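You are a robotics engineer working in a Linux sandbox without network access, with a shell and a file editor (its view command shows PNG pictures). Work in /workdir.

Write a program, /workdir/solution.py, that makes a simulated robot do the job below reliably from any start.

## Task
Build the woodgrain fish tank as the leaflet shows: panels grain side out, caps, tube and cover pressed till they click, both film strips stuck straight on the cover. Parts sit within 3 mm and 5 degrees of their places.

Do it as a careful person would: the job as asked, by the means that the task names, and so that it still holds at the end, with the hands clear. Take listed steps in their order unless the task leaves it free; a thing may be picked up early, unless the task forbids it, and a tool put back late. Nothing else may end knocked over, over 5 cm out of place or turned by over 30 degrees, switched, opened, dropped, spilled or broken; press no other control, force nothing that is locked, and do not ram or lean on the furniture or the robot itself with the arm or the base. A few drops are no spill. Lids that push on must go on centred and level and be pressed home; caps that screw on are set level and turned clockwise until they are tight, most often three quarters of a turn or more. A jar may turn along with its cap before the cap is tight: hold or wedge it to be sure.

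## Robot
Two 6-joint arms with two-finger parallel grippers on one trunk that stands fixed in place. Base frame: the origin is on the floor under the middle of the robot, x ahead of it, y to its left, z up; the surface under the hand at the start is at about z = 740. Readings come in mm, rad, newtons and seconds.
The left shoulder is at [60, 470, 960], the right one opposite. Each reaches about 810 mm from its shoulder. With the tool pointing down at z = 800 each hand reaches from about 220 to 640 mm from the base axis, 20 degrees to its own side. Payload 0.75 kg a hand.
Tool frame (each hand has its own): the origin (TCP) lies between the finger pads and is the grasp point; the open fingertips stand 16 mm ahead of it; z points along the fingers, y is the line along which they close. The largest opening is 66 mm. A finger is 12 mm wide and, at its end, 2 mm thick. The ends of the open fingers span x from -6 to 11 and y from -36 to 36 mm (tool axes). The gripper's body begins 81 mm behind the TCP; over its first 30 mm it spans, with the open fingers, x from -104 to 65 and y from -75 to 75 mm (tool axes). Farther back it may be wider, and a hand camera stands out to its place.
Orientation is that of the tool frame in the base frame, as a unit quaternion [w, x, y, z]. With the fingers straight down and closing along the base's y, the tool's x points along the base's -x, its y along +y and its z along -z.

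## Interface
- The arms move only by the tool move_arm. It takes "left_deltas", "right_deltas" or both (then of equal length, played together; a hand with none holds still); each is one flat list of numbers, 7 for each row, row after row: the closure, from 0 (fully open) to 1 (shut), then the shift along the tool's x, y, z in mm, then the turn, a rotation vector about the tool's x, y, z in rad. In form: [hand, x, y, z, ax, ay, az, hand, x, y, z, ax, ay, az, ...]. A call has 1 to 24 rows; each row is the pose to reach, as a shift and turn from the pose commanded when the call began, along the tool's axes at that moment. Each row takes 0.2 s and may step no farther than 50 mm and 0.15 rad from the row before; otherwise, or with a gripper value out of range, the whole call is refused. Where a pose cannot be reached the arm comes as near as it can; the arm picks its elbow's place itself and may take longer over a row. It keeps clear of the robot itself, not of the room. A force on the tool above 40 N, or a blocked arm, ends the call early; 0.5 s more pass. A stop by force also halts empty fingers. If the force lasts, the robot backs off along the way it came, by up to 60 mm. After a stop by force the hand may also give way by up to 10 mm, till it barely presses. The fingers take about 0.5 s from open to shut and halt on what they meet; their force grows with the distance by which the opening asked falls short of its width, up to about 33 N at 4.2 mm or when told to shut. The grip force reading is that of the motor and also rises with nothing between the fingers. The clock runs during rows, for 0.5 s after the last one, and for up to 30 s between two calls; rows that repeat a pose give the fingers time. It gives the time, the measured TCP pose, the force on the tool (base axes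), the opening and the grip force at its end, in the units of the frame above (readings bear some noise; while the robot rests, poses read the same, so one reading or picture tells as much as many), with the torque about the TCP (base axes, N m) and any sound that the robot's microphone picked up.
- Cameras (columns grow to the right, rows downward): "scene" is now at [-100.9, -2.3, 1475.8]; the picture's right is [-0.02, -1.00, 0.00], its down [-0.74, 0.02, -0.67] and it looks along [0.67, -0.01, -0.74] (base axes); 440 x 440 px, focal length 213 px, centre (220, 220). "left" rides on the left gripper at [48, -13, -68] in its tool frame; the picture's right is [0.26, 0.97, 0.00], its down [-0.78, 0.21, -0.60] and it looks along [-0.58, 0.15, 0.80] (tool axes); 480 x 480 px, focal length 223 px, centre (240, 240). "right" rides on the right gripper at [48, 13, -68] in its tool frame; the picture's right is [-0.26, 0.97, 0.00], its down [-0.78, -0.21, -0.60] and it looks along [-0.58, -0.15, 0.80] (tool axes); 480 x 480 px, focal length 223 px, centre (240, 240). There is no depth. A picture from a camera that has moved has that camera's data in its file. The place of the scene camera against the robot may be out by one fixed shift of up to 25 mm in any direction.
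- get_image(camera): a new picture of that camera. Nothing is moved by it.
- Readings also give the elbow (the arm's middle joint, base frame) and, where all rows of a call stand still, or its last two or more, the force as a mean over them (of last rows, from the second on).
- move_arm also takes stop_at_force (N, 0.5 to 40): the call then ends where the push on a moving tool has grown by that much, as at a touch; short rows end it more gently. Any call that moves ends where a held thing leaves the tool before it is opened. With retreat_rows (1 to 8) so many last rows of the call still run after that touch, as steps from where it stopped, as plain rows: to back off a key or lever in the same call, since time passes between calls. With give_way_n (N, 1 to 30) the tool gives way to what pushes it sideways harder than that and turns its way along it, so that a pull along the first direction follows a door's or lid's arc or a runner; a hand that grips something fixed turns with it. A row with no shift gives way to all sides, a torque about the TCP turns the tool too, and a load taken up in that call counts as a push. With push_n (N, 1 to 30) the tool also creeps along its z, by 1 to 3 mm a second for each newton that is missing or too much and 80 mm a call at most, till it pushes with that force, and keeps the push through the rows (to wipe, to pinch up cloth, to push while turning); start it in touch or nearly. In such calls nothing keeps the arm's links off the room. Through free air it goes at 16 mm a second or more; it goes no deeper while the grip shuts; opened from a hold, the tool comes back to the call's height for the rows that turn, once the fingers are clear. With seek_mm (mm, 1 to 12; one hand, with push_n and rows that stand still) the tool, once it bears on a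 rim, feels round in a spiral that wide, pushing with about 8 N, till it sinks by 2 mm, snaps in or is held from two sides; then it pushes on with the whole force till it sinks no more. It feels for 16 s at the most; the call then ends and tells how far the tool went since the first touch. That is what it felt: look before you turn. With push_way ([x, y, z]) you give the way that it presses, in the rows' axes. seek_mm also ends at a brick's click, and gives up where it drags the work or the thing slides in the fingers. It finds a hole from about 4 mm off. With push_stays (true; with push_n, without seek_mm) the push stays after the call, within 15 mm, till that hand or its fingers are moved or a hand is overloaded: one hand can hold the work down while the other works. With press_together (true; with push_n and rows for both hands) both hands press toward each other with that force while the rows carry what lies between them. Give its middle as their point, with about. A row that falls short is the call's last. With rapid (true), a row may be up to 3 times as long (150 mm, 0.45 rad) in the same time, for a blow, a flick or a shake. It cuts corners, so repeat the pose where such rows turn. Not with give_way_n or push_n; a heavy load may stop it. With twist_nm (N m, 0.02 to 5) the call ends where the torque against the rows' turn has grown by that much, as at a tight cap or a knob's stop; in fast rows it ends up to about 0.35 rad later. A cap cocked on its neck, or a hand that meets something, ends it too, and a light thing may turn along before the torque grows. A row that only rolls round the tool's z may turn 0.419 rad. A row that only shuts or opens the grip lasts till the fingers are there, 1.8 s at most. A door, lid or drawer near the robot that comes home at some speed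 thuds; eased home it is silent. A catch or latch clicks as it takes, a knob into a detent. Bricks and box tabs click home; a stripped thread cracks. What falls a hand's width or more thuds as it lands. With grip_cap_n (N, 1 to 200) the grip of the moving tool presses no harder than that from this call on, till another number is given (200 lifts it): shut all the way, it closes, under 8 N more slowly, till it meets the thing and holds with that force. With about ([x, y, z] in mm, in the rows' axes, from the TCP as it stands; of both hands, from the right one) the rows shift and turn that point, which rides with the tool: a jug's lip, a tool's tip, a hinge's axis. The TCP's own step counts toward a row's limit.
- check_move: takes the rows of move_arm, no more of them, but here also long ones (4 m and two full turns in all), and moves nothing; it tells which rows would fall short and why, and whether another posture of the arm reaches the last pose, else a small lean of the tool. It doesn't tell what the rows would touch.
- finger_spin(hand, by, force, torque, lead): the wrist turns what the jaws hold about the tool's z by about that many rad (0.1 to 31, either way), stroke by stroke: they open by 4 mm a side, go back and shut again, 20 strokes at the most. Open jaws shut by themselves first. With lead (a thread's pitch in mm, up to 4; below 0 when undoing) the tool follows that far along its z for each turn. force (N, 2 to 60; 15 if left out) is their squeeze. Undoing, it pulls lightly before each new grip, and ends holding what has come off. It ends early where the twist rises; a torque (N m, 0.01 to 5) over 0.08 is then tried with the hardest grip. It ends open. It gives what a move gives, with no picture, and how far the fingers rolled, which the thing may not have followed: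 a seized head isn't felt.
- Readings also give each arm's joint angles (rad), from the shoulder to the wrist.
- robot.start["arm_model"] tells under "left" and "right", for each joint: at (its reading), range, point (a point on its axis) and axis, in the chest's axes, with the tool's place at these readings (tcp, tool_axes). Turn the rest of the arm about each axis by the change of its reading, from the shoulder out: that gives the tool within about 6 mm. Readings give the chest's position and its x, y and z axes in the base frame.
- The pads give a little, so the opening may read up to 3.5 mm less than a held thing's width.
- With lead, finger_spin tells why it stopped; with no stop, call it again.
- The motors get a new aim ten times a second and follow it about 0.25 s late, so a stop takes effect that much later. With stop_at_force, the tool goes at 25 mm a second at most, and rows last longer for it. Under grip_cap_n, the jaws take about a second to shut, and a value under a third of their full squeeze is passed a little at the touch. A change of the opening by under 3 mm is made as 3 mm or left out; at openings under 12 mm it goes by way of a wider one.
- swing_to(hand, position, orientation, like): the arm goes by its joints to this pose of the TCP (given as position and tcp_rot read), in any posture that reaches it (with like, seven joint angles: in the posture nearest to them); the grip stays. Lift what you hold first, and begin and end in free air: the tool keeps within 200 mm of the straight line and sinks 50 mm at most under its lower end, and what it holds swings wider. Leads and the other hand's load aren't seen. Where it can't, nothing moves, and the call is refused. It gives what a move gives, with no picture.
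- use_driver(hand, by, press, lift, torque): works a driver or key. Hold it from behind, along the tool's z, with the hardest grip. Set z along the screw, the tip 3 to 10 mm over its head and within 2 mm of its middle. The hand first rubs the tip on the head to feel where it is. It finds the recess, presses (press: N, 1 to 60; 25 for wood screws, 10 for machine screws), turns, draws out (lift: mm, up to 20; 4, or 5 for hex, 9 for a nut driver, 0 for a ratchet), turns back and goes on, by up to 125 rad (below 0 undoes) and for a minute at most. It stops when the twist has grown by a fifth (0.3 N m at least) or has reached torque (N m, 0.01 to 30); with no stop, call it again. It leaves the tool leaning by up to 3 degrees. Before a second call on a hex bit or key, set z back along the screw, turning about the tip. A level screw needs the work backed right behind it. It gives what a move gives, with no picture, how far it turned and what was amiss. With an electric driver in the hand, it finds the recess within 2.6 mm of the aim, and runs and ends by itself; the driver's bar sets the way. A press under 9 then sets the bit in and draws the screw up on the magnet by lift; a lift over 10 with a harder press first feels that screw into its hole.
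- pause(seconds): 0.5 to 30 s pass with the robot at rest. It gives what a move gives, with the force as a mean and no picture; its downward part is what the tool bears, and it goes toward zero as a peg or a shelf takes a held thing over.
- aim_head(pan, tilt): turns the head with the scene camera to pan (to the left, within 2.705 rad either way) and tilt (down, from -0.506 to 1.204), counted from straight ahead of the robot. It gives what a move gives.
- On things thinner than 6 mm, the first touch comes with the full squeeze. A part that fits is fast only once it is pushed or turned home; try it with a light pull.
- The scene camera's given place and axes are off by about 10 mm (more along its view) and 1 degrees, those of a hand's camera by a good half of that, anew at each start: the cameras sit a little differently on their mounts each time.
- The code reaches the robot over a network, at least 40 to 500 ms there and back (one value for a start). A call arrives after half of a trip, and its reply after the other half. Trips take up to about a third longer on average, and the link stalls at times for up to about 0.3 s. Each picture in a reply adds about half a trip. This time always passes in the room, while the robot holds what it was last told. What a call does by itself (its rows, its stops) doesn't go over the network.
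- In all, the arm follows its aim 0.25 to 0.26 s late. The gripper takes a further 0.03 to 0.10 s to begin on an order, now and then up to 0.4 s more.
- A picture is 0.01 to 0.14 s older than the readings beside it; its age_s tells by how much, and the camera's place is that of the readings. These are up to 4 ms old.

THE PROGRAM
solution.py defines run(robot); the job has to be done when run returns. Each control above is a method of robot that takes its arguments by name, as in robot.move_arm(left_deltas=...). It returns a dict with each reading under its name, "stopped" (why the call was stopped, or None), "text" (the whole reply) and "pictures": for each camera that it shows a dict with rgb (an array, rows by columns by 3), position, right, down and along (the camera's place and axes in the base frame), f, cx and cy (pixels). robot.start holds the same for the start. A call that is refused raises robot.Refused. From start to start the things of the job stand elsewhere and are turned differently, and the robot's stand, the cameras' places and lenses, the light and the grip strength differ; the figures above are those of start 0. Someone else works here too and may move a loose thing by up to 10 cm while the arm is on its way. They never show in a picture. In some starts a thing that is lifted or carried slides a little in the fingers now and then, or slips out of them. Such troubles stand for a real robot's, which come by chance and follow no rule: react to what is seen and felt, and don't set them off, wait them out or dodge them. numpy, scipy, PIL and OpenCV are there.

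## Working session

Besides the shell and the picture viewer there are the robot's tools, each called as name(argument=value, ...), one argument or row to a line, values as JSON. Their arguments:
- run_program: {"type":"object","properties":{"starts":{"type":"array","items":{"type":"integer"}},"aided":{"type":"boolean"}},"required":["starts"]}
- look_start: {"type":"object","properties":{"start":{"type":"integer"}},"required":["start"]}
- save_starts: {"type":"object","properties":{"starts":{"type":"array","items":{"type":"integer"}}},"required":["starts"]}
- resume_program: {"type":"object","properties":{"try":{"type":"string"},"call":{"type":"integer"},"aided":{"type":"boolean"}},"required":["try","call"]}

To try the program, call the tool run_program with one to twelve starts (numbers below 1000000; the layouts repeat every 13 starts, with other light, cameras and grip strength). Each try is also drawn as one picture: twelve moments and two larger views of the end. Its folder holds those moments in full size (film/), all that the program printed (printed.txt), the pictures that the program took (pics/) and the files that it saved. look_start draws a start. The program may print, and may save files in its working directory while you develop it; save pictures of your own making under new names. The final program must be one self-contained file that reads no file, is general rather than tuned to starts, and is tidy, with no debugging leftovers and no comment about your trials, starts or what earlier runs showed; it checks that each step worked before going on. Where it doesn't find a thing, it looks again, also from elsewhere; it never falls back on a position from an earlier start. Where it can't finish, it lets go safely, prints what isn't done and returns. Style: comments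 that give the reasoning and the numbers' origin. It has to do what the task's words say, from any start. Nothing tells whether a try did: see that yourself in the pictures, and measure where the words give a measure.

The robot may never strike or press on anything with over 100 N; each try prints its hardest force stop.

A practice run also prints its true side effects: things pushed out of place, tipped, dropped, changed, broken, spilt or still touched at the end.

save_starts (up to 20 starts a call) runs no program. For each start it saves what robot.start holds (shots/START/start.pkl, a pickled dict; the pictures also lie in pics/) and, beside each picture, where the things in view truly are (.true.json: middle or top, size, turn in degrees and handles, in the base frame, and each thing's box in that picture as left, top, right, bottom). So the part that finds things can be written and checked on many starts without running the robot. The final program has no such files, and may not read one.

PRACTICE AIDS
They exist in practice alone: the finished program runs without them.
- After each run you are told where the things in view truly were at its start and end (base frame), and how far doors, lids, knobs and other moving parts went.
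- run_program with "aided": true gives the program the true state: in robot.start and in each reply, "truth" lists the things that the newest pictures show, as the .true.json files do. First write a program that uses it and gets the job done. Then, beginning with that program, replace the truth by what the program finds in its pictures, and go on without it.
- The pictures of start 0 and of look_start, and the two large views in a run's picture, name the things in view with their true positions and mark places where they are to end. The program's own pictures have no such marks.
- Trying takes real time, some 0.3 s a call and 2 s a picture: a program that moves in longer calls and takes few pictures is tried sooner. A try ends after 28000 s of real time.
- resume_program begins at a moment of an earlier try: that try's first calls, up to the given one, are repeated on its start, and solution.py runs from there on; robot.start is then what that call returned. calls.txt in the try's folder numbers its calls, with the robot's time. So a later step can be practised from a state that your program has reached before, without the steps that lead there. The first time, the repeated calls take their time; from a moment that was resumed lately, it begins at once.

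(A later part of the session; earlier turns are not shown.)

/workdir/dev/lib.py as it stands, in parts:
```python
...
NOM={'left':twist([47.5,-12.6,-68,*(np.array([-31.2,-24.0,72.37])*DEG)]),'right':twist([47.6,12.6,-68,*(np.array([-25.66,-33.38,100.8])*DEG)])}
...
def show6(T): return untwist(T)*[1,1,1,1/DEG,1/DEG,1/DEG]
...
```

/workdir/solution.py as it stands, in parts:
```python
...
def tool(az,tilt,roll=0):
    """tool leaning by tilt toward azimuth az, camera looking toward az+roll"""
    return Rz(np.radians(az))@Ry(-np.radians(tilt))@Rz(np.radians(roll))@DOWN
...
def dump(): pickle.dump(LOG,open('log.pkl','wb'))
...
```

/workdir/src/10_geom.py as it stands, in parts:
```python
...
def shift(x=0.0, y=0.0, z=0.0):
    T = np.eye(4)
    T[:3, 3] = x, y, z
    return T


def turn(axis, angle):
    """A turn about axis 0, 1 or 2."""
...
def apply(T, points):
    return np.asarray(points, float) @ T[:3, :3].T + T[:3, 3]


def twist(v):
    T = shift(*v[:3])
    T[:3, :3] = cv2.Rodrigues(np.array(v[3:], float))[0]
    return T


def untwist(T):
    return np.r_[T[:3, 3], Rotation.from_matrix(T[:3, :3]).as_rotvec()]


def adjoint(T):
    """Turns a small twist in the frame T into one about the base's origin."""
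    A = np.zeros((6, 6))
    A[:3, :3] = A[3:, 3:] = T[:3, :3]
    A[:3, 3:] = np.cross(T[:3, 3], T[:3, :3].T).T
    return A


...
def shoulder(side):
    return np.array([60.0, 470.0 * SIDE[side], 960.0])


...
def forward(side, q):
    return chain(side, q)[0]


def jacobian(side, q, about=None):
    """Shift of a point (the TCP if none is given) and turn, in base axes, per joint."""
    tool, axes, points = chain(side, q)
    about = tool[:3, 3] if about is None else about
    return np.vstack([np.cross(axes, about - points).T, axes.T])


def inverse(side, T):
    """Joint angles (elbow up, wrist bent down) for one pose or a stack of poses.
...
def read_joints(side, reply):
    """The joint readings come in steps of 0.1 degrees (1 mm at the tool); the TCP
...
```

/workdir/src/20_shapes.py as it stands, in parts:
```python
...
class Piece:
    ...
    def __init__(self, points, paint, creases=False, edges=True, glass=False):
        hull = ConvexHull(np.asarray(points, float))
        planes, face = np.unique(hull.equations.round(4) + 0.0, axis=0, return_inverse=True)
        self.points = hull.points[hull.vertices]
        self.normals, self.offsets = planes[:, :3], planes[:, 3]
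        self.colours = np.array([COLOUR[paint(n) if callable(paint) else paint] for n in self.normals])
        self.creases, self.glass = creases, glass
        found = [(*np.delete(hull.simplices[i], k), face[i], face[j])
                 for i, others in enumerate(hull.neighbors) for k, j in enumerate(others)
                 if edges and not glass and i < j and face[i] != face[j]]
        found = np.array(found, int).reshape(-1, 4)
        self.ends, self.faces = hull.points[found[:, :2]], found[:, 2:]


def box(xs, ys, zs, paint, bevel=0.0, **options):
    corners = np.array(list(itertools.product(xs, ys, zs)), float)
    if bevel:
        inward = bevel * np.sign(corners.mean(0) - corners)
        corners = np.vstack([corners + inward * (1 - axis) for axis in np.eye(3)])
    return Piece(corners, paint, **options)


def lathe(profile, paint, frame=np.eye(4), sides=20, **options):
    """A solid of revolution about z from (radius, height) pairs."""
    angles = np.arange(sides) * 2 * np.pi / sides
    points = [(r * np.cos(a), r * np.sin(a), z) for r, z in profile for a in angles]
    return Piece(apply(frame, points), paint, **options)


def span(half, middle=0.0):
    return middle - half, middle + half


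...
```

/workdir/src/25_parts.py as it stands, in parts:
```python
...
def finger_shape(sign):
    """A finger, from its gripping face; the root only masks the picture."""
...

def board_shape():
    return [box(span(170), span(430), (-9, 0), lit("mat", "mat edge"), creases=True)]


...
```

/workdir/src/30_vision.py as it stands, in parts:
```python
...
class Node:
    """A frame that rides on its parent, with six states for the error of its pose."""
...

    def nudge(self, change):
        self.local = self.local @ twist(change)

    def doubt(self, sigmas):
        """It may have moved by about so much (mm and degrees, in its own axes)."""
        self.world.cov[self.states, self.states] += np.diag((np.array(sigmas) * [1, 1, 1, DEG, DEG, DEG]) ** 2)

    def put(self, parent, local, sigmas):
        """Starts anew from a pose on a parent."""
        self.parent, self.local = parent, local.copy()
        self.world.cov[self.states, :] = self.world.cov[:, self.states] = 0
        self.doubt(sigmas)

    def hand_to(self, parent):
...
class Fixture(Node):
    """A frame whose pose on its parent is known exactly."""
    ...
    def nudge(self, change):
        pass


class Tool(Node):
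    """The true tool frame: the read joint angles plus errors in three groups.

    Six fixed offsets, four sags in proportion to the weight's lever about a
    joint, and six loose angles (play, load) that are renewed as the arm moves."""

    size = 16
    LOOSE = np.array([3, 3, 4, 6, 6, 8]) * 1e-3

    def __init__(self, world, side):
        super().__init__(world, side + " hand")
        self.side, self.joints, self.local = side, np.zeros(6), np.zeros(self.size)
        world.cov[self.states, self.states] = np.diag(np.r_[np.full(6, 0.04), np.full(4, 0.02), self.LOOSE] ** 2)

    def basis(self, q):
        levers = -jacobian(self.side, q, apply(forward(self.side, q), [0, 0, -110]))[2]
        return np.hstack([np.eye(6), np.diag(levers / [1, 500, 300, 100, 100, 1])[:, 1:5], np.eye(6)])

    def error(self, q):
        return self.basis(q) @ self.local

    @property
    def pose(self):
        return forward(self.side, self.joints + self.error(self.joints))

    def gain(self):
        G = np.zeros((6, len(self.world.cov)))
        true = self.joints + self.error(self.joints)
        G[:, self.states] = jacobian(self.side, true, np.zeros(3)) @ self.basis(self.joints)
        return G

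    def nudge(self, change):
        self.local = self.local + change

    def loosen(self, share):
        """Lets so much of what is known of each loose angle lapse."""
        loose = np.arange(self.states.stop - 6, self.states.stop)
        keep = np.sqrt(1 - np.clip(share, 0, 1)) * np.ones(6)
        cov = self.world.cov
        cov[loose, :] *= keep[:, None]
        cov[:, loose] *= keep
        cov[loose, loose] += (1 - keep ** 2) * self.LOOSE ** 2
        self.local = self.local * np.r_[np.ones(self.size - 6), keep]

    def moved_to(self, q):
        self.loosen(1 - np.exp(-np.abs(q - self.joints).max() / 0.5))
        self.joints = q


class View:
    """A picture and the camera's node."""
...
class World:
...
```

View /workdir/v/a.png

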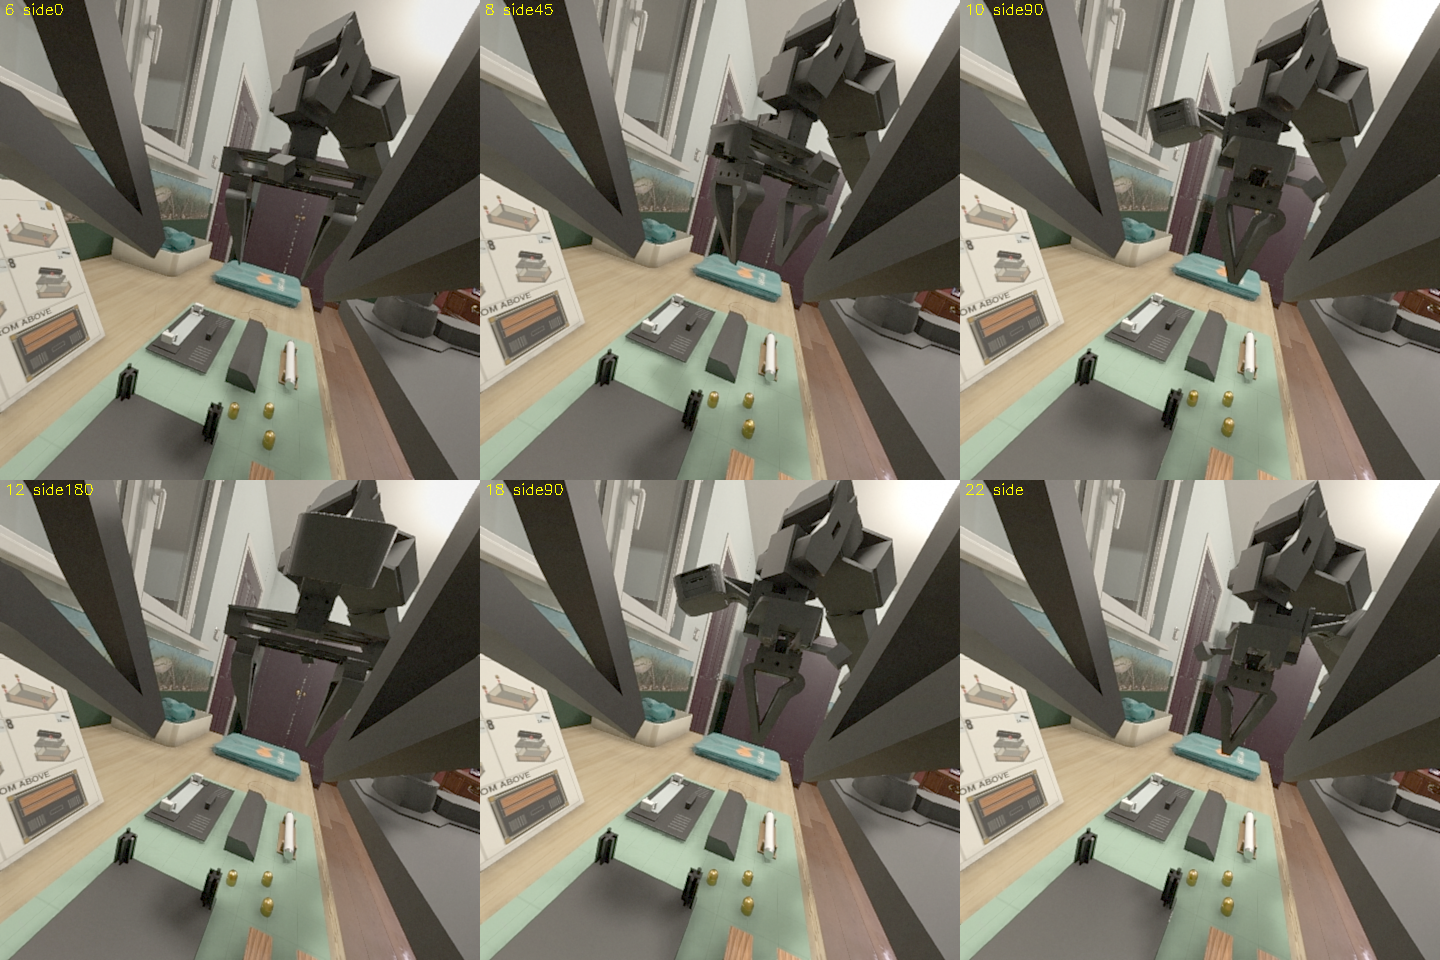

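```bash
cd /workdir && python3 - <<'EOF'
import re
p='src/30_vision.py'; s=open(p).read()
s=s.replace('''    def doubt(self, sigmas):
        """It may have moved by about so much (mm and degrees, in its own axes)."""
        self.world.cov[self.states, self.states] += np.diag((np.array(sigmas) * [1, 1, 1, DEG, DEG, DEG]) ** 2)

    def put(self, parent, local, sigmas):
        """Starts anew from a pose on a parent."""
        self.parent, self.local = parent, local.copy()
        self.world.cov[self.states, :] = self.world.cov[:, self.states] = 0
        self.doubt(sigmas)
''','''    def doubt(self, sigmas, about=np.eye(4)):
        """It may have moved by about so much (mm and degrees, in a frame on it)."""
        root = adjoint(about) * sigmas * [1, 1, 1, DEG, DEG, DEG]
        self.world.cov[self.states, self.states] += root @ root.T

    def put(self, parent, local, sigmas, about=np.eye(4)):
        """Starts anew from a pose on a parent."""
        self.parent, self.local = parent, local.copy()
        self.world.cov[self.states, :] = self.world.cov[:, self.states] = 0
        self.doubt(sigmas, about)
''')
a=s.index('class Tool(Node):'); b=s.index('    def nudge(self, change):\n        self.local = self.local + change')
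s=s[:a]+'''class Tool(Node):
    """The true tool frame: the read joint angles plus errors in three groups.

    Six fixed offsets, four sags in proportion to the weight's lever about a
    joint, and six loose angles (play, load) that are renewed as the arm moves.
    The offsets' 0.04 rad each add up to the 2 to 6 degrees that the robot is said to be off."""

    size = 16
    LOOSE = np.array([1.5, 1.5, 2.5, 3, 3, 3.5]) * 1e-3

    def __init__(self, world, side):
        stand = Node(world, side + " shoulder", None, shift(*shoulder(side)))
        stand.doubt([2, 2, 2, 0.4, 0.4, 0])
        super().__init__(world, side + " hand", stand)
        self.side, self.joints, self.local = side, np.zeros(6), np.zeros(self.size)
        world.cov[self.states, self.states] = np.diag(np.r_[np.full(6, 0.04), np.full(4, 0.01), self.LOOSE] ** 2)

    def basis(self, q):
        levers = -jacobian(self.side, q, apply(forward(self.side, q), [0, 0, -110]))[2]
        return np.hstack([np.eye(6), np.diag(levers / [1, 500, 300, 100, 100, 1])[:, 1:5], np.eye(6)])

    @property
    def origin(self):
        return self.parent.pose @ shift(*-shoulder(self.side))

    @property
    def angles(self):
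        return self.joints + self.weights @ self.local

    @property
    def pose(self):
        return self.origin @ forward(self.side, self.angles)

    def gain(self):
        G = self.parent.gain()
        G[:, self.states] = jacobian(self.side, self.angles, np.zeros(3)) @ self.weights
        return G

'''+s[b:]
s=s.replace('''        self.loosen(1 - np.exp(-np.abs(q - self.joints).max() / 0.5))
        self.joints = q
''','''        self.loosen(1 - np.exp(-np.abs(q - self.joints).max() / 0.3))
        self.joints, self.weights = q, self.basis(q)
''').replace("        self.side, self.joints, self.local = side, np.zeros(6), np.zeros(self.size)\n","        self.side, self.joints, self.local = side, np.zeros(6), np.zeros(self.size)\n        self.weights = self.basis(self.joints)\n")
open(p,'w').write(s)

p='src/20_shapes.py'; s=open(p).read()
s=s.replace('''        self.points = hull.points[hull.vertices]
''','''        self.points, self.triangles = hull.points[hull.vertices], hull.points[hull.simplices]
''').replace('''def span(half''','''def skin(pieces, spacing):
    """Points all over the pieces' surfaces, their corners among them."""
    points = []
    for a, b, c in np.concatenate([piece.triangles for piece in pieces]):
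        n = int(np.linalg.norm([a - b, b - c, c - a], axis=1).max() / spacing) + 1
        i, j = np.triu_indices(n + 1)
        points.append(a + np.outer(j / n, b - a) + np.outer(i / n, c - b))
    points = np.vstack([piece.points for piece in pieces] + points)
    return points[np.unique(np.rint(points / spacing), axis=0, return_index=True)[1]]


def span(half''')
open(p,'w').write(s)
p='src/25_parts.py'; s=open(p).read()
s=s.replace('''def board_shape''','''def palm_shape(side):
    """The fingers' rail, the motor, the wrist, the block on the back and the camera."""
    blocks = (((-30, 29), span(75), (-118, -81)), ((-27, 30), span(20), (-165, -118)),
              ((-104, -27), span(42), (-152, -100)), ((38, 65), span(12, -14 * SIDE[side]), (-88, -63)))
    return [box(*block, "unknown", edges=False) for block in blocks] + [
        lathe([(38, -235), (38, -160)], "unknown", sides=8, edges=False)]


def board_shape''')
open(p,'w').write(s)
EOF
cat > src/40_arm.py <<'EOF'
# ----------------------------------------------------------------------------
# Moving the arms. Paths are lists of true joint angles; the errors of the
# readings and the joints' friction are added on the way to the command.
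# ----------------------------------------------------------------------------

class Trouble(Exception):
    """A step went wrong in a way that a new look and a new plan may mend."""


class Friction:
    """A joint stops short of its command by a bias (its load) plus half its dead band,
    signed by the way it came. Both are learned as the arm moves, by a filter per joint."""

    HALF_BAND = np.array([3, 20, 4, 3, 5, 4]) * 1e-3

    def __init__(self):
        self.state = np.stack([np.zeros(6), self.HALF_BAND], 1)
        self.drift = np.array([np.diag([0.005, 0.2 * half]) ** 2 for half in self.HALF_BAND])
        self.cov = 4 * self.drift

    def lag(self, way):
        return self.state[:, 0] + way * self.state[:, 1]

    def learn(self, lag, way, travel):
        self.cov += self.drift * min(travel, 1.0)
        for j in np.flatnonzero(way):
            h = np.array([1, way[j]])
            gain = self.cov[j] @ h / (h @ self.cov[j] @ h + 0.0008 ** 2)
            self.state[j] += gain * (lag[j] - h @ self.state[j])
            self.cov[j] -= np.outer(gain, h @ self.cov[j])


OPEN = 66.0


class Arm:
    def __init__(self, world, side):
        self.side, self.tool, self.friction = side, Tool(world, side), Friction()
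        # The mount as the task gives it: 15 degrees round the tool, leaning in by 36.7 degrees.
        mount = turn(2, -15 * DEG * SIDE[side]) @ shift(49.2, 0, -68) @ turn(1, -36.7 * DEG) @ turn(2, 90 * DEG)
        self.camera = Node(world, side, self.tool, mount)
        self.camera.doubt([4, 4, 5, 0.5, 0.5, 0.5])
        self.palm = Fixture(world, "palm", self.tool, pieces=palm_shape(side))
        self.fingers = [Fixture(world, "finger", self.tool, pieces=finger_shape(sign)) for sign in (1, -1)]
        self.aim, self.opening, self.width, self.force = None, OPEN, OPEN, np.zeros(3)

    def read(self, reply):
        self.tool.moved_to(read_joints(self.side, reply))
        self.width, self.force = reply[self.side + "_width"], np.array(reply[self.side + "_force"])
        for finger, sign in zip(self.fingers, (1, -1)):
            finger.local = shift(y=sign * self.width / 2)

    def solve(self, pose):
        return inverse(self.side, inv(self.tool.origin) @ pose)

    def pose_at(self, angles):
        return self.tool.origin @ forward(self.side, angles)

    def line(self, goal, start=None):
        """The path of a straight move."""
        start = self.tool.pose if start is None else start
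        way = untwist(inv(start) @ goal)
        count = int(max(np.linalg.norm(way[:3]) / 8, np.linalg.norm(way[3:]) / 0.08)) + 1
        return list(self.solve(np.array([start @ twist(way * (i + 1) / count) for i in range(count)])))

    def reading_for(self, angles):
        return angles - self.tool.basis(angles - self.tool.local[:6]) @ self.tool.local

    def rows(self, commands):
        origin = inv(forward(self.side, self.aim))
        return [float(value) for q in commands
                for value in (1 - self.opening / OPEN, *untwist(origin @ forward(self.side, q)))]


def pace(side, path, speed):
    """When each point of a path is due, in rows of 0.2 s. A radian of the hand's turn, or of
    any joint's, counts as 340 mm, as the limits for a row (50 mm, 0.15 rad) have it."""
    poses = [forward(side, q) for q in path]
    steps = np.array([untwist(inv(a) @ b) for a, b in zip(poses, poses[1:])])
    turns = np.maximum(np.linalg.norm(steps[:, 3:], axis=1), np.abs(np.diff(path, axis=0)).max(1))
    lengths = np.maximum(np.linalg.norm(steps[:, :3], axis=1), 340 * turns) + 1e-6
    return np.r_[0, np.cumsum(lengths)] / (0.2 * speed)


class Rig:
    """The robot's two arms."""

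    def __init__(self, robot, world):
        self.robot, self.heard = robot, ""
        self.arms = self.left, self.right = [Arm(world, side) for side in SIDE]
        self.take(robot.start)

    def other(self, arm):
        return self.right if arm is self.left else self.left

    def take(self, reply):
        for arm in self.arms:
            arm.read(reply)
        return reply

    def swing(self, arm, angles):
        """The one move to an absolute pose; after it the commanded pose is known."""
        pose = forward(arm.side, angles)
        self.take(self.robot.swing_to(hand=arm.side, position=pose[:3, 3].tolist(),
                                      orientation=np.roll(Rotation.from_matrix(pose[:3, :3]).as_quat(), 1).tolist(),
                                      like=np.insert(angles, 2, 0).tolist()))
        arm.aim = angles

    def command(self, tracks, **options):
        """Plays equally long lists of commanded joint angles. Tells whether they ran to their end."""
        for first in range(0, len(next(iter(tracks.values()))), 24):
            batch = {arm: track[first:first + 24] for arm, track in tracks.items()}
            rows = {arm.side + "_deltas": arm.rows(track) for arm, track in batch.items()}
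            reply = self.take(self.robot.move_arm(**rows, **options))
            cut_short = reply["stopped"] or "out of reach" in reply["text"]
            for arm, track in batch.items():
                arm.aim = arm.tool.joints if cut_short else track[-1]
            if cut_short:
                return False
        return True

    def follow(self, paths, speed=220.0, free=True, **options):
        """Moves arms along their paths together (mm/s). `free` says that they touch nothing.

        The last command is held for two rows while the joints catch up, and then put in the
        middle of the dead band, where they stay put instead of creeping on."""
        paths = {arm: np.array([arm.tool.angles, *path]) for arm, path in paths.items()}
        times = {arm: pace(arm.side, path, speed) for arm, path in paths.items()}
        count = int(max(due[-1] for due in times.values())) + 1
        tracks, wanted = {}, {}
        for arm, path in paths.items():
            ticks = np.linspace(0, times[arm][-1], count + 1)
            angles = np.stack([np.interp(ticks, times[arm], column) for column in path.T], 1)
            wanted[arm] = np.array([arm.reading_for(q) for q in angles])
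            ways = np.clip(np.diff(wanted[arm], axis=0) * count / 0.0006, -1, 1)
            track = list(wanted[arm][1:] + arm.friction.lag(ways))
            tracks[arm] = track + [track[-1]] * 2 + [wanted[arm][-1] + arm.friction.lag(0)]
        done = self.command(tracks, **options)
        if done and free:
            for arm, q in wanted.items():
                way = np.sign(q[-1] - q[-2])
                slid = (np.abs(q[-1] - q[-2]) * count > 0.0006) & (np.abs(arm.tool.joints - q[0]) > 0.001)
                arm.friction.learn(tracks[arm][-2] - arm.tool.joints, way * slid, np.abs(q[-1] - q[0]).max())
        return done

    def grip(self, openings, **options):
        for arm, opening in openings.items():
            arm.opening = opening
        return self.command({arm: [arm.aim] * 4 for arm in openings}, **options)


EOF
cat > dev/log.py <<'EOF'
# ---- development only ----
import pickle, time, traceback
np.set_printoptions(precision=2, suppress=True, linewidth=170)
LOG=[]; OUT=open('dbg.txt','w')
def dbg(*a): print(f'[{len(LOG)}]',*a,file=OUT,flush=True)
class Spy:
    def __init__(s,r): s.r=r; s.start=r.start; s.Refused=r.Refused; s.truth=r.start.get('truth'); s.t=0
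    def __getattr__(s,n):
        def f(**kw):
            t=time.time(); rep=getattr(s.r,n)(**kw); s.t+=time.time()-t
            if rep.get('truth'): s.truth=rep['truth']
            LOG.append(dict(name=n,kw=kw,rep=dict(rep)))
            extra=[l for l in rep['text'].split('\n') if l and not l.startswith(('clock','left_','right_','chest','head pan','left joints','right joints'))]
            if n!='get_image' and (extra or rep.get('stopped')): dbg('  >>',n,rep.get('stopped'),'|',' / '.join(extra)[:400])
            return rep
        return f
def note(**kw): LOG[-1].update(kw)
def snapshot(w): return w.cov.astype(np.float32),[(w.nodes.index(n.parent) if n.parent else None,n.local.copy(),getattr(n,'joints',None),getattr(n,'found',True)) for n in w.nodes]
_fit=World.fit
def fit(w,view,bodies,*a,**k):
    before=snapshot(w); s=_fit(w,view,bodies,*a,**k)
    e=getattr(view,'entry',None)
    if e is not None and len(e.setdefault('fits',[]))<3: e['fits'].append((before,snapshot(w)[1],[w.nodes.index(b) for b in bodies],{b.name:(round(float(x[0]),2),int(x[1])) for b,x in s.items() if x[1]}))
    return s
World.fit=fit
_vi=View.__init__
def vi(v,*a): _vi(v,*a); v.entry=LOG[-1] if LOG and LOG[-1]['name']=='get_image' else None
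View.__init__=vi
def spied(f):
    def run(robot):
        r=Spy(robot); t=time.time()
        try: f(r)
        except Exception: print(traceback.format_exc()); dbg(traceback.format_exc())
        finally:
            pickle.dump(dict(start=dict(robot.start),log=LOG),open('log.pkl','wb'))
            print('calls',len(LOG),'pics',sum(l['name']=='get_image' for l in LOG),'real',round(time.time()-t),'in calls',round(r.t))
    return run
EOF
cat > dev/mk.sh <<'EOF'
#!/bin/bash
# mk.sh [experiment file]: development build; mk.sh final: the finished program
cd /workdir
if [ "$1" = final ]; then cat src/*.py > solution.py; else cat src/*.py dev/log.py "$@" > solution.py; echo 'run=spied(run)' >> solution.py; fi
python3 -c "compile(open('solution.py').read(),'solution.py','exec')" && wc -l solution.py
EOF
chmod +x dev/mk.sh; mkdir -p exp; cat > exp/e1.py <<'EOF'
def downward(x,y,z,heading=0,tilt=0,roll=0): return shift(x,y,z)@turn(2,heading*DEG)@turn(1,np.pi-tilt*DEG)@turn(2,roll*DEG)
PARK=np.array([-.35,-.3,1.9,0,1.54,0])
def run(robot):
    w=World(); rig=Rig(robot,w)
    for a in rig.arms: rig.swing(a,PARK); dbg(a.side,(a.aim-a.tool.joints)*1e3)
    dbg(robot.check_move(left_deltas=[0,0,0,0,0,0,0.])['text'])
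    robot.get_image(camera='scene')
    for a in rig.arms:
        s=SIDE[a.side]
        for x,y,z,h,t,r in ((300,330,1000,-10,0,0),(500,380,1000,0,0,-25),(540,170,1000,-10,15,-10),(420,120,980,-60,10,20),(300,120,960,-20,0,-30),(480,250,990,-100,-10,10)):
            q=inverse(a.side,downward(x,s*y,z,s*h,t,s*r)); rig.follow({a:np.linspace(a.tool.angles,q,20)[1:]}); dbg((q-a.tool.joints)*1e3)
            robot.get_image(camera=a.side)
        rig.follow({a:np.linspace(a.tool.angles,PARK,20)[1:]})
    a=rig.left; T0=downward(470,40,930,-60,35); rng=np.random.default_rng(1)
    rig.follow({a:np.linspace(a.tool.angles,a.solve(T0),20)[1:]})
    for k in range(14):
        T=shift(*(rng.normal(size=3)*(15 if k%2==0 else 1.5)))@(T0 if k%2==0 else T)
        for i in range(4):
            q0=a.tool.joints; rig.follow({a:a.line(T)},60); dbg(k,i,'want',(a.solve(T)-q0)*1e3,'err',(a.solve(T)-a.tool.joints)*1e3,T[:3,3]-a.tool.pose[:3,3])
        if k%3==0:
            p=robot.get_image(camera='left')['pictures']['left']['position']; dbg('  pic',p-a.camera.pose[:3,3])
            for d in (.5,.5,3): rig.take(robot.pause(seconds=d)); dbg('  pause',T[:3,3]-a.tool.pose[:3,3],p-a.camera.pose[:3,3])
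    dbg(a.friction.state.T*1e3)
EOF
dev/mk.sh exp/e1.py; python3 - <<'EOF'
exec(open('/workdir/dev/lib.py').read()); exec(open('/workdir/src/40_arm.py').read())
for s in SIDE: print(show6(inv(NOM[s])@Arm(World(),s).camera.local))
EOF
```

```text
892 solution.py
[-0.12 -0.05 -0.03 -0.02  0.07 -0.08]
[ 0.15  0.03  0.02 -0.07 -0.08  0.14]
```

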